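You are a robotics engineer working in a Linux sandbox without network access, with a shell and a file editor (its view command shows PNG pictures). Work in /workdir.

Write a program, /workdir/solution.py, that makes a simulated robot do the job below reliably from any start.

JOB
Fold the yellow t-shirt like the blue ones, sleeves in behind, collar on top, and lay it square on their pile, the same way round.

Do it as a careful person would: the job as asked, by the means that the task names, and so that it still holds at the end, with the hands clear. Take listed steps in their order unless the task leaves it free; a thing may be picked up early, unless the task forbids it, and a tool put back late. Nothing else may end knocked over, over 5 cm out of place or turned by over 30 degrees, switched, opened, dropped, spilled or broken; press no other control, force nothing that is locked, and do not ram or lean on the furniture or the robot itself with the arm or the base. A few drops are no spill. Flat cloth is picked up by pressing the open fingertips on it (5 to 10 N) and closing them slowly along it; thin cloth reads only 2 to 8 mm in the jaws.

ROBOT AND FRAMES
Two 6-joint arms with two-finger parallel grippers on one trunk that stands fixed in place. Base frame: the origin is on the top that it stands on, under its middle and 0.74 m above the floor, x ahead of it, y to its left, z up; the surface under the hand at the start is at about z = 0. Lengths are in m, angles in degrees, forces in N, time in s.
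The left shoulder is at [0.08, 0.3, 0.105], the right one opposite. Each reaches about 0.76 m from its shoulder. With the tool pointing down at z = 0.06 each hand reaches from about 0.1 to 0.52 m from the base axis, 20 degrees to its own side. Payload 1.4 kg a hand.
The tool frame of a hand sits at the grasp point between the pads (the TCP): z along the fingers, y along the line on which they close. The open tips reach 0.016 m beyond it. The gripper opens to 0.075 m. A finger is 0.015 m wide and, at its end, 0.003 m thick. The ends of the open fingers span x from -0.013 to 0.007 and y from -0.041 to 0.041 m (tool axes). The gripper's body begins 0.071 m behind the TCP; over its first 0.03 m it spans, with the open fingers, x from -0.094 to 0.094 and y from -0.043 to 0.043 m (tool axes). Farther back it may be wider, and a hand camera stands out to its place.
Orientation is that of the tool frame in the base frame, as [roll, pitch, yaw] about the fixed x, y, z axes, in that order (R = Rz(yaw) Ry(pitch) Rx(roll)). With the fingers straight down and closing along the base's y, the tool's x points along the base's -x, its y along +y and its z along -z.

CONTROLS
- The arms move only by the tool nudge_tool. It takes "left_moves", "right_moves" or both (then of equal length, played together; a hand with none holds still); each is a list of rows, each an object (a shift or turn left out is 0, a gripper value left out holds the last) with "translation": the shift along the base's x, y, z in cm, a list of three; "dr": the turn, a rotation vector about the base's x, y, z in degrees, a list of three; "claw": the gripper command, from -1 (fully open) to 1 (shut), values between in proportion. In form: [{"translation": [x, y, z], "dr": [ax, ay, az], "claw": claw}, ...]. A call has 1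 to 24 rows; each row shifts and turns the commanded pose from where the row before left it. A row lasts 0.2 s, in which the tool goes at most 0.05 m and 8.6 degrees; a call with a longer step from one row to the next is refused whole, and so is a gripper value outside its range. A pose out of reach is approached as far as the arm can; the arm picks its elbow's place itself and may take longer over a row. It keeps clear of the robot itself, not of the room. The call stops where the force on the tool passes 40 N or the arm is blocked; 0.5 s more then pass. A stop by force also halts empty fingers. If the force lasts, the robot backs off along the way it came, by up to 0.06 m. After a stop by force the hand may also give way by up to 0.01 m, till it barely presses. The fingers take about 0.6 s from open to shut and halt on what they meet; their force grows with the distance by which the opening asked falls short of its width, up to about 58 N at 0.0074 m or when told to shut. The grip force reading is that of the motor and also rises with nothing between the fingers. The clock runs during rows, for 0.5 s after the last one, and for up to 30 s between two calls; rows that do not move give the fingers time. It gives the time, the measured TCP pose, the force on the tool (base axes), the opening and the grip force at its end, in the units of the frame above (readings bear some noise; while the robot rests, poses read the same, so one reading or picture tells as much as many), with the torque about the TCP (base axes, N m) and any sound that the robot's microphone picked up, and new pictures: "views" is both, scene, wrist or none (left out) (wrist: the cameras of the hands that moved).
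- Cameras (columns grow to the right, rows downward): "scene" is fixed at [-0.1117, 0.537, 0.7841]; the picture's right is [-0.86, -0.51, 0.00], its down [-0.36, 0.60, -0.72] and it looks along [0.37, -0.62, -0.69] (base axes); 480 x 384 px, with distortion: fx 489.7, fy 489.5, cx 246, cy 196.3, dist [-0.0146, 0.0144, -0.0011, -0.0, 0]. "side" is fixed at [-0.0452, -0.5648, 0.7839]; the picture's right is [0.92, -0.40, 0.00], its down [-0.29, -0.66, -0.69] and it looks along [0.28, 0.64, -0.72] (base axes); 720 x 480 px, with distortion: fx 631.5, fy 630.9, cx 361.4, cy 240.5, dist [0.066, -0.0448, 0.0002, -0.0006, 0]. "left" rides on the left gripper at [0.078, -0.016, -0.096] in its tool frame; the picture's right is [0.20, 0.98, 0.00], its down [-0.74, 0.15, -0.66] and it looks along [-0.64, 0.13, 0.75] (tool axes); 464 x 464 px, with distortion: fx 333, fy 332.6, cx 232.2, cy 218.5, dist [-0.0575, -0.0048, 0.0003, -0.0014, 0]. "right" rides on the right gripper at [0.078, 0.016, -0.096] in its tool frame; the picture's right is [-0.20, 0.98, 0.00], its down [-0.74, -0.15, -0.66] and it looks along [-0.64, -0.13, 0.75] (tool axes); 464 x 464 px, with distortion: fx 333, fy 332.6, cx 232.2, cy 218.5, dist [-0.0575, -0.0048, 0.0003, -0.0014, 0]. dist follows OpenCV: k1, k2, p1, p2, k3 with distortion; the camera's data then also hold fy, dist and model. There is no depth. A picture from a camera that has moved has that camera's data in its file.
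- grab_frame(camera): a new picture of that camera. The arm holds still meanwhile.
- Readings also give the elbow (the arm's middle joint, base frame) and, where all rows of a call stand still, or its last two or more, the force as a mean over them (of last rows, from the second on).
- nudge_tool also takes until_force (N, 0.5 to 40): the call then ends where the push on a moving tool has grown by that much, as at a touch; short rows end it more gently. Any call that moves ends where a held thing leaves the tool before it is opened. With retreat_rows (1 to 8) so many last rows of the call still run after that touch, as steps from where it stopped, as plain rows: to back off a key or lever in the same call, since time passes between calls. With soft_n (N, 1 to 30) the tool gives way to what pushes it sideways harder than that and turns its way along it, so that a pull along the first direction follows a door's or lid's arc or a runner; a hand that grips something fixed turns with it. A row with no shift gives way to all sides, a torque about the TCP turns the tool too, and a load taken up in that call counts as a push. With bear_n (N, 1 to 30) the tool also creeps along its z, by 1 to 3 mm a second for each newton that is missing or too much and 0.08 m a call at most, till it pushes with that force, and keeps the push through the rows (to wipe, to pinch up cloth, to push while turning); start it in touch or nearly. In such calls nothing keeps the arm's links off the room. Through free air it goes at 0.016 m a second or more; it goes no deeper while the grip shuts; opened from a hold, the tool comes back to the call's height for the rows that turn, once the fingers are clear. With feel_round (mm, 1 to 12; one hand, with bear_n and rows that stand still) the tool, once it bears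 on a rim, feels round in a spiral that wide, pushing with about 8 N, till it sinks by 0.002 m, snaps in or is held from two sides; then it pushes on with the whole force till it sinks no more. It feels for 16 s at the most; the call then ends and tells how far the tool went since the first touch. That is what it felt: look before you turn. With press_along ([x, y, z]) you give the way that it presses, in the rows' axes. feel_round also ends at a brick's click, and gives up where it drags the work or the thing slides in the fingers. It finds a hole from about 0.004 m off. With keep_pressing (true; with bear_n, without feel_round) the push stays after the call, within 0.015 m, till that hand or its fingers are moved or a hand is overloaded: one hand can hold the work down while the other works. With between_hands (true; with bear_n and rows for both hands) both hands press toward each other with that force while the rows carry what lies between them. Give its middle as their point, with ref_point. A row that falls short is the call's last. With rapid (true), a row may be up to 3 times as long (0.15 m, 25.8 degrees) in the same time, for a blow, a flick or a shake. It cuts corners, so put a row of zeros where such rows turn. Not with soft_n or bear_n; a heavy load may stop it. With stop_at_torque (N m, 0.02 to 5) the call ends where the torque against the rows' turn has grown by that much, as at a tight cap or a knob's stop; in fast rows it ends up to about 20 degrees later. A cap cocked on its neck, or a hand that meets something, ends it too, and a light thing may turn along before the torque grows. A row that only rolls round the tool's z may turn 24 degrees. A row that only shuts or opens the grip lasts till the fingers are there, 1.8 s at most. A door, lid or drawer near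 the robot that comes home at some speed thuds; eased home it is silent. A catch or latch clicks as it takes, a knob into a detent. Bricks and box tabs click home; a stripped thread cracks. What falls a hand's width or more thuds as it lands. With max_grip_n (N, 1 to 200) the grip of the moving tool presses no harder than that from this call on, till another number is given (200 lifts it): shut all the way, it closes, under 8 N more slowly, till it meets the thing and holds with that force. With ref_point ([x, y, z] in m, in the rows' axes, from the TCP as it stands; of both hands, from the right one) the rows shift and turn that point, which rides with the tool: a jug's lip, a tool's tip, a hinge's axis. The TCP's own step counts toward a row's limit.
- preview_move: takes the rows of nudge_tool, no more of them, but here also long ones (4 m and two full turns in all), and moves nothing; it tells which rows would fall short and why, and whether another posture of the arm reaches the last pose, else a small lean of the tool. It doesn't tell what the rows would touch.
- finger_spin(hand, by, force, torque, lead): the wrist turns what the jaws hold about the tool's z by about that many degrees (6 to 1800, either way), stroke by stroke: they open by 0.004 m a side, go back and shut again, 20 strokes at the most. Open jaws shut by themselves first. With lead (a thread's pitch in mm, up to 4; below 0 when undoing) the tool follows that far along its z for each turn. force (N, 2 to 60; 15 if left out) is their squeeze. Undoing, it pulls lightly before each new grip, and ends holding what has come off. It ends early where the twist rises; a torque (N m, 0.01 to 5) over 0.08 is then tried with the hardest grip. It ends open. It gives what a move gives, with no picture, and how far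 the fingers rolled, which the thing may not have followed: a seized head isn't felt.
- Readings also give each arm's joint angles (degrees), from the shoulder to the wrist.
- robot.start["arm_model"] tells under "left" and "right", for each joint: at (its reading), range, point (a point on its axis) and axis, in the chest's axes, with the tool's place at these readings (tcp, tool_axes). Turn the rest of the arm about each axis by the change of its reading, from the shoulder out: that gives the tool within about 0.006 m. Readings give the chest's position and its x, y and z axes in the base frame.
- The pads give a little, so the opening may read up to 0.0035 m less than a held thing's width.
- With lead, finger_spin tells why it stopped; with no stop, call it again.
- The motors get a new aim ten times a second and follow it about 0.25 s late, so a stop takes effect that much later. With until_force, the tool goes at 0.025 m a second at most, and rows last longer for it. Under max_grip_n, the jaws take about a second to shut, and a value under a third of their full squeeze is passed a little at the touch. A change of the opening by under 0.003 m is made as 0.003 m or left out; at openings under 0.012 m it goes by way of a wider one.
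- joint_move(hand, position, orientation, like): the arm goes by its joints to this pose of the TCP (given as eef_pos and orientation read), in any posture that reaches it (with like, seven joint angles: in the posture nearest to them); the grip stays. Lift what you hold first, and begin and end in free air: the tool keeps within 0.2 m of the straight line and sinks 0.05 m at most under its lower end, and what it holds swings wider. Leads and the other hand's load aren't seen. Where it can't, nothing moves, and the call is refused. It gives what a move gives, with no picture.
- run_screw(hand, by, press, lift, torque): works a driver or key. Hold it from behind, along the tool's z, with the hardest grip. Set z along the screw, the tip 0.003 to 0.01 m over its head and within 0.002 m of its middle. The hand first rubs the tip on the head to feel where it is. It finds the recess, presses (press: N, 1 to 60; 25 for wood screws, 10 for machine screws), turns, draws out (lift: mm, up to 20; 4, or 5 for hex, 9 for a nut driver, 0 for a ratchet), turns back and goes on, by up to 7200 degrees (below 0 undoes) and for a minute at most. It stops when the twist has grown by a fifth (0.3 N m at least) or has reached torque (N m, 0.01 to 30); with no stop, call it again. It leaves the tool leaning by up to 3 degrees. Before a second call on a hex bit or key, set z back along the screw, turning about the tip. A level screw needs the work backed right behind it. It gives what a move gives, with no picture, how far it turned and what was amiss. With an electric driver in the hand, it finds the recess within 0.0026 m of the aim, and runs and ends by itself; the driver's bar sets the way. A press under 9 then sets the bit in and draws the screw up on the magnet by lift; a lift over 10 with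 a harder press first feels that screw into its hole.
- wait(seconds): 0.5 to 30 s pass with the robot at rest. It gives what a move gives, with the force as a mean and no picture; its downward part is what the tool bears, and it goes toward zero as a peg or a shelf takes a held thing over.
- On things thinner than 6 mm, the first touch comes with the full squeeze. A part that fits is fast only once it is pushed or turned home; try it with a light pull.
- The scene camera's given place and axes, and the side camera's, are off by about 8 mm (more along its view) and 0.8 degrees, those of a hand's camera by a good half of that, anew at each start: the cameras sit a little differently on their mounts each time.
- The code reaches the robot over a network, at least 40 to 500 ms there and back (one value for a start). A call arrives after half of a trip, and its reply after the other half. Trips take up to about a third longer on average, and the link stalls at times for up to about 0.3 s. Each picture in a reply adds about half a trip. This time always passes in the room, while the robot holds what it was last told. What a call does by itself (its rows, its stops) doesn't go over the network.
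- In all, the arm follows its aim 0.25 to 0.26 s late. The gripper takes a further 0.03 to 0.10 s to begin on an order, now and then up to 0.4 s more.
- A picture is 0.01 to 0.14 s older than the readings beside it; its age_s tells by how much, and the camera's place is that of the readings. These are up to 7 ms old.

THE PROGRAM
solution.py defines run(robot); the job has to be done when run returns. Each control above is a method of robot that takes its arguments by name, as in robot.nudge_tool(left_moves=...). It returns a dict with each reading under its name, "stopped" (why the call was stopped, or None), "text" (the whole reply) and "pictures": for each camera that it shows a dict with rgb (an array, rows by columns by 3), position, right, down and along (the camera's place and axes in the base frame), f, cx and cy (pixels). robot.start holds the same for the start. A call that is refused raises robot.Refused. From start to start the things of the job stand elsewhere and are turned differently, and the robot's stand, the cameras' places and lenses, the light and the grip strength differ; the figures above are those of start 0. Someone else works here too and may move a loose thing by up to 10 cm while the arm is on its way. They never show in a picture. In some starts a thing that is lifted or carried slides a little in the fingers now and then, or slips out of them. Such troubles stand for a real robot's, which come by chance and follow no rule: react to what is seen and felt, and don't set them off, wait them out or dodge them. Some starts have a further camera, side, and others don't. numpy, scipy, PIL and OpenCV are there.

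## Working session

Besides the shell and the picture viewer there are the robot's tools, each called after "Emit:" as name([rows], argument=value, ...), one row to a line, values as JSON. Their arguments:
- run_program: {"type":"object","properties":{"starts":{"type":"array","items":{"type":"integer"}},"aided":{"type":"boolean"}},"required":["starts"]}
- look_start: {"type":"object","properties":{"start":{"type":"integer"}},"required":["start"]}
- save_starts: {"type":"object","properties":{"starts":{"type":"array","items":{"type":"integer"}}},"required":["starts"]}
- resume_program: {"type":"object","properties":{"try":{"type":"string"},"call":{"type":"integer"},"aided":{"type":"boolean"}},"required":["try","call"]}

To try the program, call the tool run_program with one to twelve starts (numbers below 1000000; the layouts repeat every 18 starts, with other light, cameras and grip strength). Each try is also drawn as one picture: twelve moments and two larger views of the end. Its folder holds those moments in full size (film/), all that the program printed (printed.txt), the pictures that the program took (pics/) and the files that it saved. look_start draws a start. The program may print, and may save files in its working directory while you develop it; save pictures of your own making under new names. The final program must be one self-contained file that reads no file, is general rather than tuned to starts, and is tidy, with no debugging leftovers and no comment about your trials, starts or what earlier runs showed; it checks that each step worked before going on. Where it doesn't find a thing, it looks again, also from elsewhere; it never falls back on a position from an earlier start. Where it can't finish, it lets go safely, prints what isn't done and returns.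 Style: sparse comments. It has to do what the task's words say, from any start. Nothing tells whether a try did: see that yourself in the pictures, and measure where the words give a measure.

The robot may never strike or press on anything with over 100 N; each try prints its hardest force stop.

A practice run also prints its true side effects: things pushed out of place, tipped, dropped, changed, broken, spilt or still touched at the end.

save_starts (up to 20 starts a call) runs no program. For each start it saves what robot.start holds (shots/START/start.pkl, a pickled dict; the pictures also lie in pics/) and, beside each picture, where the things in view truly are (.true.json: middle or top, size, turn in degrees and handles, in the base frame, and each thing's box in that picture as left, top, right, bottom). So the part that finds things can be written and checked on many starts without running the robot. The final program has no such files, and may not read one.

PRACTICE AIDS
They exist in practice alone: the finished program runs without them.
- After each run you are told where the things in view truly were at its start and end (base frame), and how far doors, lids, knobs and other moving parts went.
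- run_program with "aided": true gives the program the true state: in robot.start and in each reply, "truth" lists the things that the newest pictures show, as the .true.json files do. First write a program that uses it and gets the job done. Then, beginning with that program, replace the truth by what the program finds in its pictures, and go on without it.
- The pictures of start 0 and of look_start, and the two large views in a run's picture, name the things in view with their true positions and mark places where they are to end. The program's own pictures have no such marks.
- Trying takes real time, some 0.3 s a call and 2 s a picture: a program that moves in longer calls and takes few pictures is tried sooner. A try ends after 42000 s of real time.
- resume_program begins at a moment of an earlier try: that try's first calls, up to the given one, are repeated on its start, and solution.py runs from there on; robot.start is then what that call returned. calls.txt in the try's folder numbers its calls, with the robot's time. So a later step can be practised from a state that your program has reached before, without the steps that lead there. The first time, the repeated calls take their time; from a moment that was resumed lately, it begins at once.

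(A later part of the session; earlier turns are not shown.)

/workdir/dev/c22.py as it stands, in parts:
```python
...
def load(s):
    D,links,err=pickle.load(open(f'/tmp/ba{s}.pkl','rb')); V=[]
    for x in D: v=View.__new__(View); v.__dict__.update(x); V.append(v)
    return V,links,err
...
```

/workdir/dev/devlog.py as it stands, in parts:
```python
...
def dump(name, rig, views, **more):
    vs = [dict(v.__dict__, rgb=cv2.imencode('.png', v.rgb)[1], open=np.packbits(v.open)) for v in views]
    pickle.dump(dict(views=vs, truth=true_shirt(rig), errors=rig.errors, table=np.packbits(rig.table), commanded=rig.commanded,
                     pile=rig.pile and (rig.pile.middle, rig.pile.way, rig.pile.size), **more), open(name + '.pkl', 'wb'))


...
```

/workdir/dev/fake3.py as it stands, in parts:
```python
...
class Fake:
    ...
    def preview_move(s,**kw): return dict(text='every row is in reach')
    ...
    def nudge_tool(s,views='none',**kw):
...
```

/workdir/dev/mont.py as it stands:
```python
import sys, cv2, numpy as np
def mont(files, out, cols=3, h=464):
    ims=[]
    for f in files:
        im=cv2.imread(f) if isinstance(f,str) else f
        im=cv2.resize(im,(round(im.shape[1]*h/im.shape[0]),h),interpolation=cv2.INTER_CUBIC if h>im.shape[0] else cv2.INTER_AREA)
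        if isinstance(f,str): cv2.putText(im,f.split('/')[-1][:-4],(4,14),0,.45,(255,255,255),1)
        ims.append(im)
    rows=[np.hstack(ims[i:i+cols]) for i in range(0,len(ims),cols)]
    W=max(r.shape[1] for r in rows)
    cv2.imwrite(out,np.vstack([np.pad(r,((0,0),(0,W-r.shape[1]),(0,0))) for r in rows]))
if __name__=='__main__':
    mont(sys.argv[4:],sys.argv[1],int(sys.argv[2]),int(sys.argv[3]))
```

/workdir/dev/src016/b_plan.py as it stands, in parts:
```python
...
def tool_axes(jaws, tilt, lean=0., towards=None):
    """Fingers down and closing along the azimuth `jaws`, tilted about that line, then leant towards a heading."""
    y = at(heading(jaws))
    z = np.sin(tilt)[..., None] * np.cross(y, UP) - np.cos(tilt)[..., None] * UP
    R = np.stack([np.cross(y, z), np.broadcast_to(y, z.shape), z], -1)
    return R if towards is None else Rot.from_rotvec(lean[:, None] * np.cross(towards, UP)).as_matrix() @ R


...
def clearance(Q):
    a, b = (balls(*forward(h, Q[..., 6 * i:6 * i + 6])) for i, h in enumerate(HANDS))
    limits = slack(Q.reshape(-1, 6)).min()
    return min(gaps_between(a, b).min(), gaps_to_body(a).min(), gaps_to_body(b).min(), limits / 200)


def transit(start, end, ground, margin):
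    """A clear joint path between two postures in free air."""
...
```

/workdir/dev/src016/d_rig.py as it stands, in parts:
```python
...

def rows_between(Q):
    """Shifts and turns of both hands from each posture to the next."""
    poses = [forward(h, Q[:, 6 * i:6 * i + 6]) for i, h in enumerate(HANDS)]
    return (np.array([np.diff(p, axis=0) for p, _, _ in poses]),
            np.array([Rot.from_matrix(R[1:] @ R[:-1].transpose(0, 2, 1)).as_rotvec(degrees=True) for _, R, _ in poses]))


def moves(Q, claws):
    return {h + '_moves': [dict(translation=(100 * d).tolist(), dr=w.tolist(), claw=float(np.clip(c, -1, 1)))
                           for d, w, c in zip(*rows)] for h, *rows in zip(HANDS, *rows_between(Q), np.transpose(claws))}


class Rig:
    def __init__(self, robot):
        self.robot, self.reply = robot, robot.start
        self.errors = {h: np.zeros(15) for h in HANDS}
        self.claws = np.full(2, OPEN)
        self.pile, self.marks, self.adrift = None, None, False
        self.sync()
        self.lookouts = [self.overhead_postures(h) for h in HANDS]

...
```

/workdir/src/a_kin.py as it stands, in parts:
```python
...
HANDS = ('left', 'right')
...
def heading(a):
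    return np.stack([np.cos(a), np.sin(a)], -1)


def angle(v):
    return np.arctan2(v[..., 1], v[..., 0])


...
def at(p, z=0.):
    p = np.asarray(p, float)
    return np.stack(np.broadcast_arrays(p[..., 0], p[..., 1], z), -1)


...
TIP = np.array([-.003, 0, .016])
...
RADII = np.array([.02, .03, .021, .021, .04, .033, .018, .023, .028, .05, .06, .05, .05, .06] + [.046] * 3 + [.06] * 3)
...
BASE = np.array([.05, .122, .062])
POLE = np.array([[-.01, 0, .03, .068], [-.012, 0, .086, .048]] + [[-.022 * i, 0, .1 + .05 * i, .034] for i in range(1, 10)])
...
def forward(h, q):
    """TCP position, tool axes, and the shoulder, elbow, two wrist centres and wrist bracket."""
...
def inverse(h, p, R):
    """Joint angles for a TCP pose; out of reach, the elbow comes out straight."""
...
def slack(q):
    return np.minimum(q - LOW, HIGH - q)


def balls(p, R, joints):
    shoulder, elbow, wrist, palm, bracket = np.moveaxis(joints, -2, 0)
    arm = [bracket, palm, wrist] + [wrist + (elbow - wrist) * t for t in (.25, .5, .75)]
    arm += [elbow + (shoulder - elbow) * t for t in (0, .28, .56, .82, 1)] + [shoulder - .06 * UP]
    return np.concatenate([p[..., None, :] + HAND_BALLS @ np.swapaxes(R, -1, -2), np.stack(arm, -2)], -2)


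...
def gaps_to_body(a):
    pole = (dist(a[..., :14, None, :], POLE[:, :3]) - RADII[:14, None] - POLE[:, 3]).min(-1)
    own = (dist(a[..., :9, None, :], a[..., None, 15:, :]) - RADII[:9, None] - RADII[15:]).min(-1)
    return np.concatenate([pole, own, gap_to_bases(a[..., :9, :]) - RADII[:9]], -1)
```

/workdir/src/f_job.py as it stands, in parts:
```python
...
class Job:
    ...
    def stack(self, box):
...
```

Emit:
run_program(starts=[0,1,2,3,4,5], aided=true)

```text
start 0: the program ran to its end; ended at 180 s after 848 calls; force stops 0; side effects: none; picture: runs/017_start0/film.png
truly, at the start (base frame, m): yellow t-shirt middle [0.173, -0.074, 0.028], its own corners (two of the hem, then the upper outer ends) [[0.151, -0.011, 0.002], [0.215, -0.03, 0.002], [0.258, -0.069, 0.001], [0.149, -0.095, 0.001]], the middle of its top edge [0.242, -0.097, 0.02], 23% lying open; folded blue t-shirt middle [0.388, 0.016, 0.03], turned -156.0 degrees; folded blue t-shirt middle [0.398, 0.014, 0.01], turned -159.0 degrees
truly, at the end (base frame, m): yellow t-shirt middle [0.173, -0.074, 0.028], its own corners (two of the hem, then the upper outer ends) [[0.151, -0.011, 0.002], [0.215, -0.03, 0.002], [0.258, -0.069, 0.001], [0.149, -0.095, 0.001]], the middle of its top edge [0.242, -0.097, 0.02], 23% lying open; folded blue t-shirt middle [0.388, 0.016, 0.03], turned -156.0 degrees; folded blue t-shirt middle [0.398, 0.014, 0.01], turned -159.0 degrees
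848

start 1: the program ran to its end; ended at 245 s after 579 calls; force stops 0; side effects: none; picture: runs/017_start1/film.png
truly, at the start (base frame, m): yellow t-shirt middle [0.259, -0.016, 0.028], its own corners (two of the hem, then the upper outer ends) [[0.233, 0.046, 0.002], [0.298, 0.03, 0.002], [0.343, -0.005, 0.001], [0.236, -0.038, 0.001]], the middle of its top edge [0.329, -0.035, 0.02], 23% lying open; folded blue t-shirt middle [0.554, -0.04, 0.03], turned -180.0 degrees; folded blue t-shirt middle [0.559, -0.046, 0.01], turned 177.0 degrees
truly, at the end (base frame, m): yellow t-shirt middle [0.259, -0.016, 0.028], its own corners (two of the hem, then the upper outer ends) [[0.233, 0.046, 0.002], [0.298, 0.03, 0.002], [0.343, -0.005, 0.001], [0.236, -0.038, 0.001]], the middle of its top edge [0.329, -0.035, 0.02], 23% lying open; folded blue t-shirt middle [0.554, -0.04, 0.03], turned -180.0 degrees; folded blue t-shirt middle [0.559, -0.046, 0.01], turned 177.0 degrees
579

start 2: the program ran to its end; ended at 188 s after 874 calls; force stops 0; side effects: none; picture: runs/017_start2/film.png
truly, at the start (base frame, m): yellow t-shirt middle [0.267, -0.117, 0.028], its own corners (two of the hem, then the upper outer ends) [[0.219, -0.07, 0.002], [0.285, -0.06, 0.002], [0.341, -0.076, 0.001], [0.253, -0.146, 0.001]], the middle of its top edge [0.339, -0.109, 0.02], 23% lying open; folded blue t-shirt middle [0.451, 0.012, 0.03], turned 173.0 degrees
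truly, at the end (base frame, m): yellow t-shirt middle [0.267, -0.117, 0.028], its own corners (two of the hem, then the upper outer ends) [[0.219, -0.07, 0.002], [0.285, -0.06, 0.002], [0.341, -0.076, 0.001], [0.253, -0.146, 0.001]], the middle of its top edge [0.339, -0.109, 0.02], 23% lying open; folded blue t-shirt middle [0.451, 0.012, 0.03], turned 173.0 degrees
874

start 3: the program ran to its end; ended at 196 s after 794 calls; force stops 0; side effects: none; picture: runs/017_start3/film.png
truly, at the start (base frame, m): yellow t-shirt middle [0.187, -0.018, 0.028], its own corners (two of the hem, then the upper outer ends) [[0.179, 0.048, 0.002], [0.237, 0.015, 0.002], [0.27, -0.032, 0.001], [0.158, -0.033, 0.001]], the middle of its top edge [0.249, -0.056, 0.02], 23% lying open; folded blue t-shirt middle [0.472, -0.034, 0.01], turned 125.0 degrees; folded blue t-shirt middle [0.473, -0.028, 0.03], turned 128.0 degrees
truly, at the end (base frame, m): yellow t-shirt middle [0.187, -0.018, 0.028], its own corners (two of the hem, then the upper outer ends) [[0.179, 0.048, 0.002], [0.237, 0.015, 0.002], [0.27, -0.032, 0.001], [0.158, -0.033, 0.001]], the middle of its top edge [0.249, -0.056, 0.02], 23% lying open; folded blue t-shirt middle [0.472, -0.034, 0.01], turned 125.0 degrees; folded blue t-shirt middle [0.473, -0.028, 0.03], turned 128.0 degrees
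794

start 4: the program ran to its end; ended at 206 s after 736 calls; force stops 0; side effects: none; picture: runs/017_start4/film.png
truly, at the start (base frame, m): yellow t-shirt middle [0.136, -0.003, 0.028], its own corners (two of the hem, then the upper outer ends) [[0.117, 0.061, 0.002], [0.18, 0.038, 0.002], [0.22, -0.003, 0.001], [0.11, -0.022, 0.001]], the middle of its top edge [0.203, -0.03, 0.02], 23% lying open; folded blue t-shirt middle [0.456, -0.081, 0.03], turned 174.0 degrees; folded blue t-shirt middle [0.461, -0.086, 0.01], turned 172.0 degrees
truly, at the end (base frame, m): yellow t-shirt middle [0.136, -0.003, 0.028], its own corners (two of the hem, then the upper outer ends) [[0.117, 0.061, 0.002], [0.18, 0.038, 0.002], [0.22, -0.003, 0.001], [0.11, -0.022, 0.001]], the middle of its top edge [0.203, -0.03, 0.02], 23% lying open; folded blue t-shirt middle [0.456, -0.081, 0.03], turned 174.0 degrees; folded blue t-shirt middle [0.461, -0.086, 0.01], turned 172.0 degrees
736

start 5: the program ran to its end; ended at 188 s after 822 calls; force stops 0; side effects: none; picture: runs/017_start5/film.png
truly, at the start (base frame, m): yellow t-shirt middle [0.206, -0.076, 0.028], its own corners (two of the hem, then the upper outer ends) [[0.243, -0.02, 0.002], [0.265, -0.083, 0.002], [0.26, -0.14, 0.001], [0.174, -0.068, 0.001]], the middle of its top edge [0.227, -0.145, 0.02], 23% lying open; folded blue t-shirt middle [0.46, -0.148, 0.03], turned 143.0 degrees; folded blue t-shirt middle [0.463, -0.158, 0.01], turned 140.0 degrees
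truly, at the end (base frame, m): yellow t-shirt middle [0.206, -0.076, 0.028], its own corners (two of the hem, then the upper outer ends) [[0.243, -0.02, 0.002], [0.265, -0.083, 0.002], [0.26, -0.14, 0.001], [0.174, -0.068, 0.001]], the middle of its top edge [0.227, -0.145, 0.02], 23% lying open; folded blue t-shirt middle [0.46, -0.148, 0.03], turned 143.0 degrees; folded blue t-shirt middle [0.463, -0.158, 0.01], turned 140.0 degrees
822
```

```bash
cd /workdir; cat > dev/c50.py <<'EOF'
exec(open('/workdir/dev/use.py').read())
import re,collections
D=[x for f in glob.glob('/workdir/runs/017_*/oracle.pkl') for x in pickle.load(open(f,'rb'))]
S=[]; C=collections.Counter()
for kind,Q,claw,text in D:
    m=re.findall(r'(left|right) hand would fall short: row (\d+)[^(]*\(row \d+: ([^;]*); short by ([\d.]+) m',text)
    if not m: C[kind,'none']+=1; S.append((kind,Q,claw,17,0,'none')); continue
    h,row,why,sh=min(m,key=lambda x:int(x[1])); row=int(row); C[kind,why,row<=8]+=1
    if row>8 and 'meet' in why: S.append((kind,Q,claw,row-8,float(sh),why))
if __name__=='__main__':
    for k in sorted(C,key=str): print(k,C[k])
    for kind in range(4):
        g=np.array([clearance(Q[r]) for k,Q,c,r,sh,w in S if k==kind and r<17]); print(kind,len(g),'first refused: my gap',np.percentile(g,(1,5,25,50,75,95,99)).round(3))
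        g=np.array([clearance(Q[16]) for k,Q,c,r,sh,w in S if k==kind and r==17]); print('   never refused',len(g),np.percentile(g,(1,5,25,50)).round(3))
    print([ (r,sh) for k,Q,c,r,sh,w in S if r<17][:40]); print([t for k,Q,c,t in D if k==2 and 'short' in t][0])
EOF
python3 dev/c50.py
```

```text
(0, "the arm would meet the robot's body", False) 1088
(0, "the arm would meet the robot's body", True) 20
(0, 'none') 222
(0, 'the arm would meet the other arm', True) 1
(1, "the arm would meet the robot's body", False) 500
(1, 'none') 145
(1, 'the arm would meet the other arm', False) 21
(2, "the arm would meet the robot's body", False) 6
(2, "the arm would meet the robot's body", True) 3
(2, 'none') 1962
(2, 'the arm would meet the other arm', False) 16
(2, 'the arm would meet the other arm', True) 5
(3, "the arm would meet the robot's body", False) 17
(3, "the arm would meet the robot's body", True) 9
(3, 'none') 627
(3, 'the arm would meet the other arm', False) 8
(3, 'the arm would meet the other arm', True) 3
0 1088 first refused: my gap [-0.029 -0.018 -0.007  0.004  0.013  0.019  0.022]
   never refused 222 [-0.036 -0.029 -0.014 -0.006]
1 521 first refused: my gap [-0.036 -0.024 -0.009 -0.     0.007  0.012  0.016]
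   never refused 145 [-0.031 -0.025 -0.013 -0.006]
2 22 first refused: my gap [-0.026 -0.022 -0.011 -0.005  0.007  0.012  0.014]
   never refused 1962 [-0.055 -0.043 -0.027 -0.017]
3 25 first refused: my gap [-0.014 -0.01  -0.004 -0.001  0.009  0.011  0.014]
   never refused 627 [-0.053 -0.044 -0.026 -0.013]
[(10, 0.007), (8, 0.004), (13, 0.007), (13, 0.007), (9, 0.005), (14, 0.005), (14, 0.004), (9, 0.005), (13, 0.008), (13, 0.006), (12, 0.006), (8, 0.007), (7, 0.003), (11, 0.004), (11, 0.007), (13, 0.008), (16, 0.005), (11, 0.005), (15, 0.004), (6, 0.005), (12, 0.007), (6, 0.005), (8, 0.008), (15, 0.004), (16, 0.004), (13, 0.007), (5, 0.003), (12, 0.003), (11, 0.006), (15, 0.007), (13, 0.004), (5, 0.008), (9, 0.005), (13, 0.007), (11, 0.004), (8, 0.003), (16, 0.004), (8, 0.006), (8, 0.005), (10, 0.006)]
left hand would fall short: row 8, 9, 10, 11, 12, 13, 14, 15, 16, 17, 18, 19, 20, 21, 22, 23, 24 (row 8: the arm would meet the robot's body; short by 0.012 m and 3.0 degrees; no clear posture reaches the last pose from here; it does with the tool turned by [-13.0, 26.0, -7.0] degrees about the base axes)
```

```bash
cd /workdir && cat > dev/s7.py <<'EOF'
import os,pickle,time
def axes(rng,a,z):
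    R=tool_axes(np.array(a),np.array(rng.uniform(-.6,.6)))
    w=rng.normal(size=3)*(.15 if z<.14 else .4)*np.array([1,1,0]); return Rot.from_rotvec(w).as_matrix()@R
def run(robot):
    rng=np.random.default_rng(int(os.getcwd().split('start')[-1].split('_')[0])); t0=time.time(); out=[]
    read=lambda r:np.concatenate([np.delete(r[h+'_joint angles'],2) for h in HANDS])
    q0=read(robot.start); t=np.linspace(0,1,17)[:,None]; flat=lambda p,s=0:0*p[...,0]+.06
    while time.time()-t0<620:
        z=rng.choice([.1,.12,rng.uniform(.1,.35)]); p=np.array([rng.uniform(.17,.52),rng.uniform(-.3,.2)]); a=rng.uniform(0,6.3); R=axes(rng,a,z)
        q=inverse('right',at(p,z)-R@TIP,R); goal=np.r_[-35,-20,90,60,90,0,q]
        if slack(q).min()<6 or q[2]<45 or clearance(goal)<.035: continue
        Q=np.vstack([q0,transit(q0,goal,flat,.025)])
        if clearance(Q)<.015: continue
        Q=np.vstack([np.linspace(a_,b_,5)[1:] for a_,b_ in zip(Q,Q[1:])]); Q=np.vstack([q0,Q]); claw=rng.choice([-.2,-.2,1.])
        try:
            for i in range(0,len(Q)-1,24): r=robot.nudge_tool(**moves(Q[i:i+25],np.full((len(Q[i:i+25])-1,2),claw)))
        except robot.Refused: break
        bad=r['stopped'] or 'reach' in r['text']; q0=read(r) if bad else goal; now=read(r); n=0
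        for _ in range(6000):
            near=rng.random()<.75; d=heading(a+np.pi/2+rng.choice([0,np.pi])+rng.uniform(-.8,.8)) if near else heading(rng.uniform(0,6.3))
            s=(rng.uniform(.14,.21) if near else rng.uniform(.12,.4))-.08*t; R=np.broadcast_to(axes(rng,angle(d)+np.pi/2+rng.choice([0,np.pi])+rng.uniform(-1,1)*(.8 if near else 1.6),z),(17,3,3))
            ql=inverse('left',at(p+d*s,z+rng.normal()*.004)-R@TIP,R); Q=np.c_[ql,np.tile(now[6:],(17,1))]
            if slack(ql).min()<3 or ql[:,2].min()<36 or abs(np.diff(ql,axis=0)).max()>10 or clearance(Q[0])<.008 or clearance(Q[-1])>-.005: continue
            if gaps_to_body(balls(*forward('left',ql))).min()<.02: continue
            lead=np.linspace(now,Q[0],9)
            if clearance(lead)<.008: continue
            try: text=robot.preview_move(left_moves=moves(np.vstack([lead,Q[1:]]),np.full((24,2),claw))['left_moves'])['text']
            except robot.Refused as e: text='REFUSED '+str(e)
            out.append((2 if near else 3,Q,claw,text)); n+=1
            if n>=25: break
    pickle.dump(out,open('oracle.pkl','wb')); print(len(out))
EOF
cat src/a_kin.py src/b_plan.py > solution.py; python3 - <<'EOF' >> solution.py
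s=open('/workdir/src/d_rig.py').read()
print(s[s.index('def rows_between'):s.index('class Rig')])
EOF
cat dev/s7.py >> solution.py; python3 -m py_compile solution.py
```

```text
(no output)
```

Emit:
run_program(starts=[0,1,2,3,4,5], aided=true)

```text
start 0: the program ran to its end; ended at 248 s after 415 calls; force stops 0; side effects: none; picture: runs/018_start0/film.png
truly, at the start (base frame, m): yellow t-shirt middle [0.173, -0.074, 0.028], its own corners (two of the hem, then the upper outer ends) [[0.151, -0.011, 0.002], [0.215, -0.03, 0.002], [0.258, -0.069, 0.001], [0.149, -0.095, 0.001]], the middle of its top edge [0.242, -0.097, 0.02], 23% lying open; folded blue t-shirt middle [0.388, 0.016, 0.03], turned -156.0 degrees; folded blue t-shirt middle [0.398, 0.014, 0.01], turned -159.0 degrees
truly, at the end (base frame, m): yellow t-shirt middle [0.173, -0.074, 0.028], its own corners (two of the hem, then the upper outer ends) [[0.151, -0.011, 0.002], [0.215, -0.03, 0.002], [0.258, -0.069, 0.001], [0.149, -0.095, 0.001]], the middle of its top edge [0.242, -0.097, 0.02], 23% lying open; folded blue t-shirt middle [0.388, 0.016, 0.03], turned -156.0 degrees; folded blue t-shirt middle [0.398, 0.014, 0.01], turned -159.0 degrees
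378

start 1: the program ran to its end; ended at 261 s after 333 calls; force stops 0; side effects: none; picture: runs/018_start1/film.png
truly, at the start (base frame, m): yellow t-shirt middle [0.259, -0.016, 0.028], its own corners (two of the hem, then the upper outer ends) [[0.233, 0.046, 0.002], [0.298, 0.03, 0.002], [0.343, -0.005, 0.001], [0.236, -0.038, 0.001]], the middle of its top edge [0.329, -0.035, 0.02], 23% lying open; folded blue t-shirt middle [0.554, -0.04, 0.03], turned -180.0 degrees; folded blue t-shirt middle [0.559, -0.046, 0.01], turned 177.0 degrees
truly, at the end (base frame, m): yellow t-shirt middle [0.259, -0.016, 0.028], its own corners (two of the hem, then the upper outer ends) [[0.233, 0.046, 0.002], [0.298, 0.03, 0.002], [0.343, -0.005, 0.001], [0.236, -0.038, 0.001]], the middle of its top edge [0.329, -0.035, 0.02], 23% lying open; folded blue t-shirt middle [0.554, -0.04, 0.03], turned -180.0 degrees; folded blue t-shirt middle [0.559, -0.046, 0.01], turned 177.0 degrees
306

start 2: the program ran to its end; ended at 254 s after 442 calls; force stops 0; side effects: none; picture: runs/018_start2/film.png
truly, at the start (base frame, m): yellow t-shirt middle [0.267, -0.117, 0.028], its own corners (two of the hem, then the upper outer ends) [[0.219, -0.07, 0.002], [0.285, -0.06, 0.002], [0.341, -0.076, 0.001], [0.253, -0.146, 0.001]], the middle of its top edge [0.339, -0.109, 0.02], 23% lying open; folded blue t-shirt middle [0.451, 0.012, 0.03], turned 173.0 degrees
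truly, at the end (base frame, m): yellow t-shirt middle [0.267, -0.117, 0.028], its own corners (two of the hem, then the upper outer ends) [[0.219, -0.07, 0.002], [0.285, -0.06, 0.002], [0.341, -0.076, 0.001], [0.253, -0.146, 0.001]], the middle of its top edge [0.339, -0.109, 0.02], 23% lying open; folded blue t-shirt middle [0.451, 0.012, 0.03], turned 173.0 degrees; folded blue t-shirt middle [0.456, 0.007, 0.01], turned 171.0 degrees
405

start 3: the program ran to its end; ended at 242 s after 448 calls; force stops 0; side effects: none; picture: runs/018_start3/film.png
truly, at the start (base frame, m): yellow t-shirt middle [0.187, -0.018, 0.028], its own corners (two of the hem, then the upper outer ends) [[0.179, 0.048, 0.002], [0.237, 0.015, 0.002], [0.27, -0.032, 0.001], [0.158, -0.033, 0.001]], the middle of its top edge [0.249, -0.056, 0.02], 23% lying open; folded blue t-shirt middle [0.472, -0.034, 0.01], turned 125.0 degrees; folded blue t-shirt middle [0.473, -0.028, 0.03], turned 128.0 degrees
truly, at the end (base frame, m): yellow t-shirt middle [0.187, -0.018, 0.028], its own corners (two of the hem, then the upper outer ends) [[0.179, 0.048, 0.002], [0.237, 0.015, 0.002], [0.27, -0.032, 0.001], [0.158, -0.033, 0.001]], the middle of its top edge [0.249, -0.056, 0.02], 23% lying open; folded blue t-shirt middle [0.473, -0.028, 0.03], turned 128.0 degrees; folded blue t-shirt middle [0.472, -0.034, 0.01], turned 125.0 degrees
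416

start 4: the program ran to its end; ended at 250 s after 381 calls; force stops 0; side effects: none; picture: runs/018_start4/film.png
truly, at the start (base frame, m): yellow t-shirt middle [0.136, -0.003, 0.028], its own corners (two of the hem, then the upper outer ends) [[0.117, 0.061, 0.002], [0.18, 0.038, 0.002], [0.22, -0.003, 0.001], [0.11, -0.022, 0.001]], the middle of its top edge [0.203, -0.03, 0.02], 23% lying open; folded blue t-shirt middle [0.456, -0.081, 0.03], turned 174.0 degrees; folded blue t-shirt middle [0.461, -0.086, 0.01], turned 172.0 degrees
truly, at the end (base frame, m): yellow t-shirt middle [0.136, -0.003, 0.028], its own corners (two of the hem, then the upper outer ends) [[0.117, 0.061, 0.002], [0.18, 0.038, 0.002], [0.22, -0.003, 0.001], [0.11, -0.022, 0.001]], the middle of its top edge [0.203, -0.03, 0.02], 23% lying open; folded blue t-shirt middle [0.456, -0.081, 0.03], turned 174.0 degrees; folded blue t-shirt middle [0.461, -0.086, 0.01], turned 172.0 degrees; green napkin middle [-0.176, -0.191, 0.019], its own corners [[-0.172, -0.204, 0.001], [-0.29, -0.231, 0.026], [-0.22, -0.256, 0.032], [-0.092, -0.092, 0.001]], 24% lying open
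349

start 5: the program ran to its end; ended at 244 s after 394 calls; force stops 0; side effects: none; picture: runs/018_start5/film.png
truly, at the start (base frame, m): yellow t-shirt middle [0.206, -0.076, 0.028], its own corners (two of the hem, then the upper outer ends) [[0.243, -0.02, 0.002], [0.265, -0.083, 0.002], [0.26, -0.14, 0.001], [0.174, -0.068, 0.001]], the middle of its top edge [0.227, -0.145, 0.02], 23% lying open; folded blue t-shirt middle [0.46, -0.148, 0.03], turned 143.0 degrees; folded blue t-shirt middle [0.463, -0.158, 0.01], turned 140.0 degrees
truly, at the end (base frame, m): yellow t-shirt middle [0.206, -0.076, 0.028], its own corners (two of the hem, then the upper outer ends) [[0.243, -0.02, 0.002], [0.265, -0.083, 0.002], [0.26, -0.14, 0.001], [0.174, -0.068, 0.001]], the middle of its top edge [0.227, -0.145, 0.02], 23% lying open; folded blue t-shirt middle [0.46, -0.148, 0.03], turned 143.0 degrees; folded blue t-shirt middle [0.463, -0.158, 0.01], turned 140.0 degrees
358
```

```bash
cd /workdir; sed -i 's#runs/017_\*#runs/01[78]_*#' dev/c50.py; python3 - <<'EOF'
s=open('/workdir/dev/c50.py').read()
s=s.replace("for x in pickle.load(open(f,'rb'))]","for x in pickle.load(open(f,'rb')) if x[0]<2 or '018' in f]").replace("    print([ (r,sh)","    #print([ (r,sh)")
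open('/workdir/dev/c50.py','w').write(s)
EOF
python3 dev/c50.py
```

```text
(0, "the arm would meet the robot's body", False) 1088
(0, "the arm would meet the robot's body", True) 20
(0, 'none') 222
(0, 'the arm would meet the other arm', True) 1
(1, "the arm would meet the robot's body", False) 500
(1, 'none') 145
(1, 'the arm would meet the other arm', False) 21
(2, 'none') 885
(2, 'the arm would meet the other arm', False) 922
(2, 'the arm would meet the other arm', True) 4
(3, 'none') 141
(3, 'the arm would meet the other arm', False) 258
(3, 'the arm would meet the other arm', True) 2
0 1088 first refused: my gap [-0.029 -0.018 -0.007  0.004  0.013  0.019  0.022]
   never refused 222 [-0.036 -0.029 -0.014 -0.006]
1 521 first refused: my gap [-0.036 -0.024 -0.009 -0.     0.007  0.012  0.016]
   never refused 145 [-0.031 -0.025 -0.013 -0.006]
2 922 first refused: my gap [-0.037 -0.031 -0.021 -0.014 -0.007  0.002  0.008]
   never refused 885 [-0.039 -0.032 -0.021 -0.015]
3 258 first refused: my gap [-0.033 -0.03  -0.02  -0.014 -0.007  0.001  0.007]
   never refused 141 [-0.039 -0.03  -0.022 -0.015]
```

```bash
cd /workdir && cat > dev/c51.py <<'EOF'
exec(open('/workdir/dev/c50.py').read().split("if __name__")[0])
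NH=int(sys.argv[1]); rng=np.random.default_rng(int(sys.argv[2]))
Qs=[];Y=[]
for k,Q,c,r,sh,w in S:
    if r<17: Qs+=[Q[r],Q[r-1]]; Y+=[-1,1]
    else: Qs+=[Q[16]]; Y+=[1]
Qs=np.array(Qs); Y=np.array(Y); N=len(Y)
F=[forward(h,Qs[:,6*i:6*i+6]) for i,h in enumerate(HANDS)]
P=np.array([f[0] for f in F]); R=np.array([f[1] for f in F]); R[1,:,:,1]*=-1
ARM=np.array([balls(*f)[:,8:] for f in F])
hb=np.array([[-.005,0,-.002],[-.012,0,-.045],[-.074,.026,-.076],[-.074,-.026,-.076],[-.015,0,-.088],[-.045,0,-.13],[.04,0,-.105],[.08,-.01,-.11],[-.04,.025,-.076],[-.04,-.025,-.076],[.0,.025,-.07],[0,-.025,-.07],[-.045,0,-.165],[.06,-.02,-.13]])[:NH]
hr=np.array([.02,.025,.015,.015,.03,.03,.015,.02,.015,.015,.015,.015,.03,.012])[:NH]
th=dict(hb=hb,r=np.r_[hr,RADII[8:]],pole=POLE[:,3]+.005,ps=np.zeros((11,3)),base=BASE+.005,own=np.zeros(1))
th0={k:v.copy() for k,v in th.items()}
def model(th,I,tau,grad=True):
    B=np.concatenate([P[:,I,None]+th['hb']@R[:,I].swapaxes(-1,-2),ARM[:,I]],2); r=th['r']; n=NH+12; T=[]
    d=B[0][:,:,None]-B[1][:,None]; e=np.linalg.norm(d,axis=-1); g1=e-r[:,None]-r; u1=d/e[...,None]
    d=B[:,:,:NH+6,None]-(POLE[:,:3]+th['ps']); e=np.linalg.norm(d,axis=-1); g2=e-r[:NH+6,None]-th['pole']; u2=d/e[...,None]
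    d=B[:,:,:NH+1,None]-B[:,:,None,NH+7:]; e=np.linalg.norm(d,axis=-1); g3=e-r[:NH+1,None]-r[NH+7:]-th['own']; u3=d/e[...,None]
    p=B[:,:,:NH+1]; q=np.stack([p[...,0]-.06,abs(p[...,1])-.3,p[...,2]],-1); d=np.maximum(abs(q)-th['base'],0); e=np.linalg.norm(d,axis=-1)+1e-9; g4=e-r[:NH+1]; w4=d/e[...,None]; u4=w4*np.sign(q); u4[...,1]*=np.sign(p[...,1])
    ms=np.array([g1.min((1,2)),g2.min((0,2,3)),g3.min((0,2,3)),g4.min((0,2))]); m=ms.min(0)
    if not grad: return m,ms.argmin(0)
    w=[np.exp((m[:,None,None]-g1)/tau),np.exp((m[:,None,None]-g2)/tau),np.exp((m[:,None,None]-g3)/tau),np.exp((m[:,None]-g4)/tau)]
    Z=w[0].sum((1,2))+w[1].sum((0,2,3))+w[2].sum((0,2,3))+w[3].sum((0,2)); y=Y[I]; s=-y/(1+np.exp(np.clip(y*m/.002,-30,30)))*np.where(y<0,1.5,1)/Z
    w=[w[0]*s[:,None,None],w[1]*s[:,None,None],w[2]*s[:,None,None],w[3]*s[:,None]]
    dB=np.zeros_like(B); dr=np.zeros(n)
    dB[0]+=(w[0][...,None]*u1).sum(2); dB[1]-=(w[0][...,None]*u1).sum(1); dr-=w[0].sum((0,2))+w[0].sum((0,1))
    dB[:,:,:NH+6]+=(w[1][...,None]*u2).sum(3); dr[:NH+6]-=w[1].sum((0,1,3))
    dB[:,:,:NH+1]+=(w[2][...,None]*u3).sum(3)+w[3][...,None]*u4; dr[:NH+1]-=w[2].sum((0,1,3))+w[3].sum((0,1)); dr[NH+7:]-=w[2].sum((0,1,2))
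    return dict(hb=np.einsum('hnbi,hnij->bj',dB[:,:,:NH],R[:,I]),r=dr,pole=-w[1].sum((0,1,2)),ps=-(w[1][...,None]*u2).sum((0,1,2))*(1,0,1),base=-(w[3][...,None]*w4).sum((0,1,2)),own=0*th['own'])
M={k:0*v for k,v in th.items()}; V={k:0*v+1 for k,v in th.items()}
for it in range(2500):
    g=model(th,rng.integers(N,size=160),.004 if it<1000 else .0015)
    for k in th:
        gk=g[k]+(th[k]-th0[k])*(2 if k=='hb' else 10); M[k]=.9*M[k]+.1*gk; V[k]=.99*V[k]+.01*gk**2; th[k]=th[k]-.0005*(1-it/2600)*M[k]/np.sqrt(V[k]+.05)
    th['r']=th['r'].clip(.008)
m,w=np.concatenate([model(th,I,0,False) for I in np.array_split(np.arange(N),30)],1)
for k in range(4): print(k,(w==k).sum(),'refused',np.percentile(m[(w==k)&(Y<0)],(1,5,50,95,99,100)).round(4),'fine',np.percentile(m[(w==k)&(Y>0)],(1,5)).round(4))
print(np.c_[th['hb'],th['r'][:NH]].round(3).tolist()); print(th['r'][NH:].round(3)); print(np.c_[POLE[:,:3]+th['ps'],th['pole']].round(3).tolist(),th['base'].round(3))
pickle.dump(th,open('/tmp/th%d.pkl'%NH,'wb'))
EOF
export OMP_NUM_THREADS=1 OPENBLAS_NUM_THREADS=1; (python3 dev/c51.py 10 0 > /tmp/a.txt & python3 dev/c51.py 14 0 > /tmp/b.txt; wait); cat /tmp/a.txt /tmp/b.txt
```

```text
0 3437 refused [-0.018 -0.014 -0.003  0.01   0.018  0.026] fine [-0.013 -0.009]
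1 2387 refused [-0.015 -0.01  -0.003  0.004  0.008  0.014] fine [-0.011 -0.006]
2 641 refused [-0.017 -0.008 -0.003  0.004  0.009  0.013] fine [-0.011 -0.004]
3 506 refused [-0.011 -0.011 -0.002  0.006  0.01   0.011] fine [-0.011 -0.008]
[[-0.008, -0.029, -0.005, 0.012], [-0.007, 0.031, -0.013, 0.011], [-0.086, 0.046, -0.066, 0.009], [-0.081, -0.049, -0.059, 0.009], [-0.02, 0.003, -0.106, 0.02], [-0.043, 0.002, -0.14, 0.03], [0.025, -0.003, -0.12, 0.009], [0.086, -0.02, -0.109, 0.008], [-0.008, 0.048, -0.065, 0.011], [-0.004, -0.051, -0.058, 0.008]]
[0.026 0.033 0.051 0.045 0.041 0.058 0.046 0.043 0.04  0.051 0.055 0.05 ]
[[-0.002, 0.0, 0.029, 0.063], [-0.007, 0.0, 0.08, 0.044], [-0.022, 0.0, 0.145, 0.029], [-0.045, 0.0, 0.201, 0.03], [-0.068, 0.0, 0.254, 0.034], [-0.089, 0.0, 0.301, 0.038], [-0.11, 0.0, 0.35, 0.039], [-0.133, 0.0, 0.4, 0.038], [-0.154, 0.0, 0.45, 0.039], [-0.176, 0.0, 0.5, 0.039], [-0.198, 0.0, 0.55, 0.039]] [0.042 0.111 0.074]
0 3436 refused [-0.017 -0.013 -0.002  0.009  0.018  0.027] fine [-0.012 -0.009]
1 2387 refused [-0.014 -0.01  -0.003  0.004  0.007  0.015] fine [-0.011 -0.006]
2 609 refused [-0.013 -0.008 -0.003  0.003  0.006  0.009] fine [-0.008 -0.003]
3 539 refused [-0.011 -0.01  -0.002  0.005  0.009  0.011] fine [-0.009 -0.008]
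[[-0.008, -0.03, -0.004, 0.011], [-0.006, 0.034, -0.009, 0.008], [-0.088, 0.041, -0.068, 0.008], [-0.081, -0.05, -0.06, 0.009], [-0.02, 0.002, -0.106, 0.021], [-0.043, 0.002, -0.141, 0.03], [0.027, -0.005, -0.118, 0.008], [0.087, -0.02, -0.11, 0.008], [-0.05, 0.05, -0.06, 0.008], [-0.037, -0.023, -0.047, 0.009], [-0.004, 0.049, -0.065, 0.01], [-0.005, -0.052, -0.059, 0.008], [-0.049, 0.027, -0.176, 0.024], [0.026, -0.005, -0.127, 0.008]]
[0.026 0.033 0.05  0.042 0.041 0.058 0.046 0.043 0.04  0.051 0.055 0.046]
[[-0.002, 0.0, 0.028, 0.063], [-0.007, 0.0, 0.081, 0.045], [-0.021, 0.0, 0.145, 0.029], [-0.046, 0.0, 0.199, 0.031], [-0.068, 0.0, 0.253, 0.034], [-0.089, 0.0, 0.301, 0.038], [-0.11, 0.0, 0.35, 0.04], [-0.132, 0.0, 0.4, 0.039], [-0.154, 0.0, 0.45, 0.039], [-0.176, 0.0, 0.5, 0.039], [-0.198, 0.0, 0.55, 0.039]] [0.046 0.111 0.07 ]
```

```bash
cd /workdir && python3 - <<'EOF'
s=open('/workdir/dev/c51.py').read()
s=s.replace("Qs=[];Y=[]","Qs=[];Y=[];O=[];K=[]").replace("Y+=[-1,1]","Y+=[-1,1]; O+=[c,c]; K+=[k,k]").replace("Y+=[1]\n","Y+=[1]; O+=[c]; K+=[k]\n")
s=s.replace("N=len(Y)","N=len(Y); K=np.array(K); O=(1-np.array(O))/2*.0375-.0225\nif sys.argv[3]=='open': O[K<2]=.015\nif sys.argv[3]=='same': O*=0")
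a=s.index("hb=np.array"); b=s.index("th=dict")
s=s[:a]+"""H=[[-.006,s*y,z,r] for s in(1,-1) for y,z,r in((.025,0,.012),(.03,-.03,.013))]+[[x,s*.042,-.066,.014] for s in(1,-1) for x in(-.005,-.03,-.056,-.08)]+[[-.07,0,-.08,.016],[-.02,0,-.095,.025],[-.044,0,-.135,.03],[.03,0,-.11,.012],[.06,-.01,-.11,.012],[.085,-.02,-.11,.012],[.085,0,-.12,.012],[.07,-.03,-.125,.012]]
H=np.array(H)[:NH]; hb,hr=H[:,:3],H[:,3]
"""+s[b:]
s=s.replace("own=np.zeros(1))","own=np.zeros(1),op=np.zeros(NH))").replace("P[:,I,None]+th['hb']@R[:,I].swapaxes(-1,-2)","P[:,I,None]+(th['hb']+(O[I,None]*th['op']/.02)[...,None]*(0,1,0))@R[:,I].swapaxes(-1,-2)")
s=s.replace("own=0*th['own'])","own=0*th['own'],op=np.einsum('hnbi,hni,n->b',dB[:,:,:NH],R[:,I][...,1],O[I]/.02))").replace("(2 if k=='hb' else 10)","(3 if k in('hb','op') else 10)").replace("clip(.008)","clip(.01)")
s=s.replace("np.c_[th['hb'],th['r'][:NH]]","np.c_[th['hb'],th['r'][:NH],th['op']/.02]")
open('/workdir/dev/c51.py','w').write(s)
EOF
export OMP_NUM_THREADS=1 OPENBLAS_NUM_THREADS=1; (python3 dev/c51.py 20 0 claw > /tmp/a.txt & python3 dev/c51.py 20 0 open > /tmp/b.txt; wait); cat /tmp/a.txt /tmp/b.txt
```

```text
0 3437 refused [-0.016 -0.013 -0.003  0.007  0.012  0.016] fine [-0.013 -0.009]
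1 2386 refused [-0.013 -0.009 -0.002  0.003  0.006  0.011] fine [-0.009 -0.005]
2 635 refused [-0.017 -0.009 -0.003  0.003  0.006  0.008] fine [-0.012 -0.004]
3 513 refused [-0.01  -0.01  -0.003  0.005  0.007  0.01 ] fine [-0.009 -0.006]
[[-0.005, 0.031, -0.001, 0.01, -0.146], [-0.002, 0.04, -0.034, 0.01, -0.041], [-0.005, -0.03, 0.008, 0.01, 0.027], [-0.004, -0.042, -0.028, 0.01, 0.008], [-0.003, 0.052, -0.064, 0.01, 0.054], [-0.027, 0.04, -0.047, 0.01, -0.107], [-0.038, 0.053, -0.077, 0.01, -0.021], [-0.084, 0.05, -0.06, 0.01, 0.002], [-0.003, -0.052, -0.062, 0.01, -0.016], [-0.031, -0.044, -0.034, 0.01, 0.061], [-0.036, -0.02, -0.044, 0.01, -0.518], [-0.083, -0.052, -0.06, 0.01, 0.006], [-0.088, 0.001, -0.095, 0.01, 0.246], [-0.019, 0.002, -0.105, 0.016, 0.085], [-0.042, 0.002, -0.145, 0.031, 0.149], [0.024, 0.0, -0.121, 0.01, -0.037], [0.027, -0.001, -0.121, 0.01, 0.234], [0.087, -0.02, -0.109, 0.01, -0.068], [0.087, -0.019, -0.109, 0.01, -0.021], [0.086, -0.021, -0.109, 0.01, -0.055]]
[0.025 0.032 0.052 0.042 0.042 0.058 0.046 0.043 0.039 0.048 0.051 0.047]
[[-0.002, 0.0, 0.028, 0.059], [-0.006, 0.0, 0.081, 0.04], [-0.021, 0.0, 0.143, 0.027], [-0.042, 0.0, 0.198, 0.029], [-0.068, 0.0, 0.254, 0.034], [-0.091, 0.0, 0.3, 0.036], [-0.109, 0.0, 0.35, 0.041], [-0.132, 0.0, 0.4, 0.039], [-0.154, 0.0, 0.45, 0.039], [-0.176, 0.0, 0.5, 0.039], [-0.198, 0.0, 0.55, 0.039]] [0.04  0.106 0.066]
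0 3435 refused [-0.017 -0.013 -0.003  0.008  0.013  0.018] fine [-0.013 -0.009]
1 2387 refused [-0.013 -0.009 -0.002  0.002  0.005  0.009] fine [-0.009 -0.005]
2 624 refused [-0.015 -0.007 -0.003  0.003  0.007  0.009] fine [-0.01  -0.003]
3 525 refused [-0.01  -0.01  -0.002  0.005  0.007  0.009] fine [-0.009 -0.007]
[[-0.006, 0.029, -0.0, 0.01, 0.19], [-0.003, 0.039, -0.032, 0.01, 0.11], [-0.005, -0.025, 0.006, 0.01, -0.301], [-0.004, -0.038, -0.028, 0.01, -0.22], [-0.004, 0.048, -0.064, 0.01, 0.188], [-0.022, 0.05, -0.069, 0.01, 0.023], [-0.044, 0.034, -0.049, 0.01, 0.798], [-0.083, 0.05, -0.062, 0.01, -0.001], [-0.004, -0.051, -0.061, 0.01, -0.004], [-0.017, -0.03, -0.053, 0.01, -0.225], [-0.04, -0.022, -0.037, 0.01, -1.453], [-0.082, -0.055, -0.061, 0.01, 0.262], [-0.086, 0.006, -0.093, 0.01, -0.519], [-0.02, 0.004, -0.102, 0.016, -0.161], [-0.042, 0.003, -0.146, 0.031, 0.08], [0.021, 0.004, -0.119, 0.01, -0.174], [0.026, 0.0, -0.119, 0.01, -0.198], [0.085, -0.022, -0.11, 0.01, 0.187], [0.086, -0.02, -0.11, 0.01, 0.119], [0.084, -0.022, -0.11, 0.01, 0.193]]
[0.025 0.033 0.052 0.042 0.042 0.058 0.046 0.043 0.04  0.05  0.052 0.045]
[[-0.002, 0.0, 0.029, 0.059], [-0.005, 0.0, 0.082, 0.04], [-0.02, 0.0, 0.144, 0.027], [-0.042, 0.0, 0.199, 0.03], [-0.068, 0.0, 0.254, 0.034], [-0.091, 0.0, 0.3, 0.036], [-0.109, 0.0, 0.35, 0.041], [-0.132, 0.0, 0.4, 0.039], [-0.154, 0.0, 0.45, 0.039], [-0.176, 0.0, 0.5, 0.039], [-0.198, 0.0, 0.55, 0.039]] [0.041 0.107 0.065]
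```

```bash
cd /workdir && python3 - <<'EOF'
s=open('/workdir/dev/c51.py').read()
a=s.index("H=[[-.006"); b=s.index("th=dict")
s=s[:a]+"""H=[[x,s*y,z,r] for x,y,z,r in((-.005,.028,.002,.011),(-.003,.038,-.03,.011),(-.003,.051,-.063,.011),(-.003,.018,-.066,.012),(-.083,.051,-.061,.011),(-.083,.018,-.066,.012),(-.043,.025,-.07,.014)) for s in(1,-1)]+[[-.043,0,-.105,.028],[-.043,0,-.145,.031],[.0,0,-.115,.012],[.035,0,-.12,.012],[.086,-.02,-.11,.012],[.07,-.01,-.115,.012]]
H=np.array(H)[:NH]; hb,hr=H[:,:3],H[:,3]
"""+s[b:]
s=s.replace("(3 if k in('hb','op') else 10)","(float(sys.argv[4]) if k in('hb','op') else 20)").replace("    th['r']=th['r'].clip(.01)","    th['r']=th['r'].clip(.01); m=(th['hb'][0:14:2]+th['hb'][1:14:2]*(1,-1,1))/2; th['hb'][0:14:2]=m; th['hb'][1:14:2]=m*(1,-1,1); th['r'][:14]=np.repeat(th['r'][:14].reshape(7,2).mean(1),2)")
s=s.replace("np.c_[th['hb'],th['r'][:NH],th['op']/.02]","np.c_[th['hb'],th['r'][:NH]]")
open('/workdir/dev/c51.py','w').write(s)
EOF
export OMP_NUM_THREADS=1 OPENBLAS_NUM_THREADS=1; (python3 dev/c51.py 20 0 same 8 > /tmp/a.txt & python3 dev/c51.py 20 0 same 40 > /tmp/b.txt; wait); cat /tmp/a.txt /tmp/b.txt; grep -h -B2 "^LOST" runs/016*/log.txt | cut -c1-330
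```

```text
0 3435 refused [-0.017 -0.014 -0.003  0.008  0.013  0.017] fine [-0.013 -0.01 ]
1 2387 refused [-0.014 -0.009 -0.003  0.003  0.005  0.009] fine [-0.01  -0.005]
2 634 refused [-0.018 -0.008 -0.003  0.004  0.008  0.011] fine [-0.013 -0.004]
3 515 refused [-0.01  -0.01  -0.003  0.005  0.011  0.016] fine [-0.01  -0.007]
[[-0.008, 0.03, 0.002, 0.01], [-0.008, -0.03, 0.002, 0.01], [-0.006, 0.04, -0.03, 0.01], [-0.006, -0.04, -0.03, 0.01], [-0.005, 0.051, -0.062, 0.01], [-0.005, -0.051, -0.062, 0.01], [-0.001, 0.008, -0.065, 0.01], [-0.001, -0.008, -0.065, 0.01], [-0.08, 0.05, -0.059, 0.01], [-0.08, -0.05, -0.059, 0.01], [-0.087, 0.001, -0.09, 0.01], [-0.087, -0.001, -0.09, 0.01], [-0.033, 0.017, -0.075, 0.01], [-0.033, -0.017, -0.075, 0.01], [-0.031, 0.002, -0.118, 0.018], [-0.042, 0.002, -0.144, 0.031], [-0.005, -0.004, -0.114, 0.01], [0.031, -0.001, -0.12, 0.01], [0.085, -0.019, -0.11, 0.01], [0.036, -0.003, -0.119, 0.01]]
[0.025 0.033 0.052 0.043 0.044 0.059 0.046 0.044 0.041 0.05  0.053 0.049]
[[-0.004, 0.0, 0.027, 0.063], [-0.006, 0.0, 0.081, 0.042], [-0.021, 0.0, 0.146, 0.027], [-0.045, 0.0, 0.199, 0.032], [-0.068, 0.0, 0.252, 0.035], [-0.089, 0.0, 0.3, 0.038], [-0.11, 0.0, 0.35, 0.039], [-0.132, 0.0, 0.4, 0.039], [-0.154, 0.0, 0.45, 0.039], [-0.176, 0.0, 0.5, 0.039], [-0.198, 0.0, 0.55, 0.039]] [0.043 0.109 0.067]
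0 3433 refused [-0.017 -0.014 -0.003  0.009  0.014  0.02 ] fine [-0.015 -0.011]
1 2387 refused [-0.013 -0.009 -0.003  0.002  0.005  0.01 ] fine [-0.01  -0.005]
2 641 refused [-0.019 -0.008 -0.003  0.003  0.009  0.017] fine [-0.014 -0.004]
3 510 refused [-0.01  -0.01  -0.003  0.005  0.011  0.013] fine [-0.01  -0.008]
[[-0.007, 0.029, 0.002, 0.01], [-0.007, -0.029, 0.002, 0.01], [-0.005, 0.039, -0.03, 0.01], [-0.005, -0.039, -0.03, 0.01], [-0.005, 0.05, -0.063, 0.01], [-0.005, -0.05, -0.063, 0.01], [-0.002, 0.016, -0.065, 0.01], [-0.002, -0.016, -0.065, 0.01], [-0.08, 0.051, -0.061, 0.01], [-0.08, -0.051, -0.061, 0.01], [-0.081, 0.002, -0.072, 0.01], [-0.081, -0.002, -0.072, 0.01], [-0.038, 0.024, -0.071, 0.01], [-0.038, -0.024, -0.071, 0.01], [-0.038, 0.001, -0.107, 0.013], [-0.042, 0.001, -0.144, 0.03], [-0.001, -0.001, -0.115, 0.01], [0.031, -0.0, -0.121, 0.01], [0.085, -0.019, -0.112, 0.01], [0.073, -0.014, -0.116, 0.01]]
[0.026 0.033 0.052 0.043 0.044 0.06  0.046 0.044 0.041 0.051 0.053 0.049]
[[-0.004, 0.0, 0.027, 0.063], [-0.005, 0.0, 0.082, 0.042], [-0.02, 0.0, 0.147, 0.027], [-0.045, 0.0, 0.2, 0.031], [-0.068, 0.0, 0.251, 0.034], [-0.089, 0.0, 0.3, 0.038], [-0.11, 0.0, 0.35, 0.039], [-0.132, 0.0, 0.4, 0.039], [-0.154, 0.0, 0.45, 0.039], [-0.176, 0.0, 0.5, 0.039], [-0.198, 0.0, 0.55, 0.039]] [0.043 0.109 0.068]
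  10594 +110s t=699.3 n=12 l [0.361 0.049 0.071] F[ 0  2 -1] op 0.0130 58 r [ 0.223 -0.009  0.03 ] F[ 1 -3 -2] op 0.0022 46 
  10704 +101s t=703.8 n=24 l [0.34  0.163 0.236] F[0 0 0] op 0.0000 44 r [0.195 0.098 0.206] F[0 0 0] op 0.0022 46 stopped in row 15 (left hand): the held thing left the tool; the commanded pose is now the measured one
LOST
--
  6286 +106s t=361.2 n=12 l [0.323 0.171 0.033] F[-1  8 -8] op 0.0035 43 r [0.196 0.093 0.049] F[-1 -2  7] op 0.0165 50 
  6393 +153s t=366.0 n=24 l [ 0.407 -0.033  0.024] F[-1  1 -1] op 0.0155 0 r [ 0.285 -0.101  0.053] F[-3  1 -2] op 0.0185 17 stopped in row 21 (left hand): the arm was blocked (forearm on the other arm); the commanded pose is now the measured one
LOST
```

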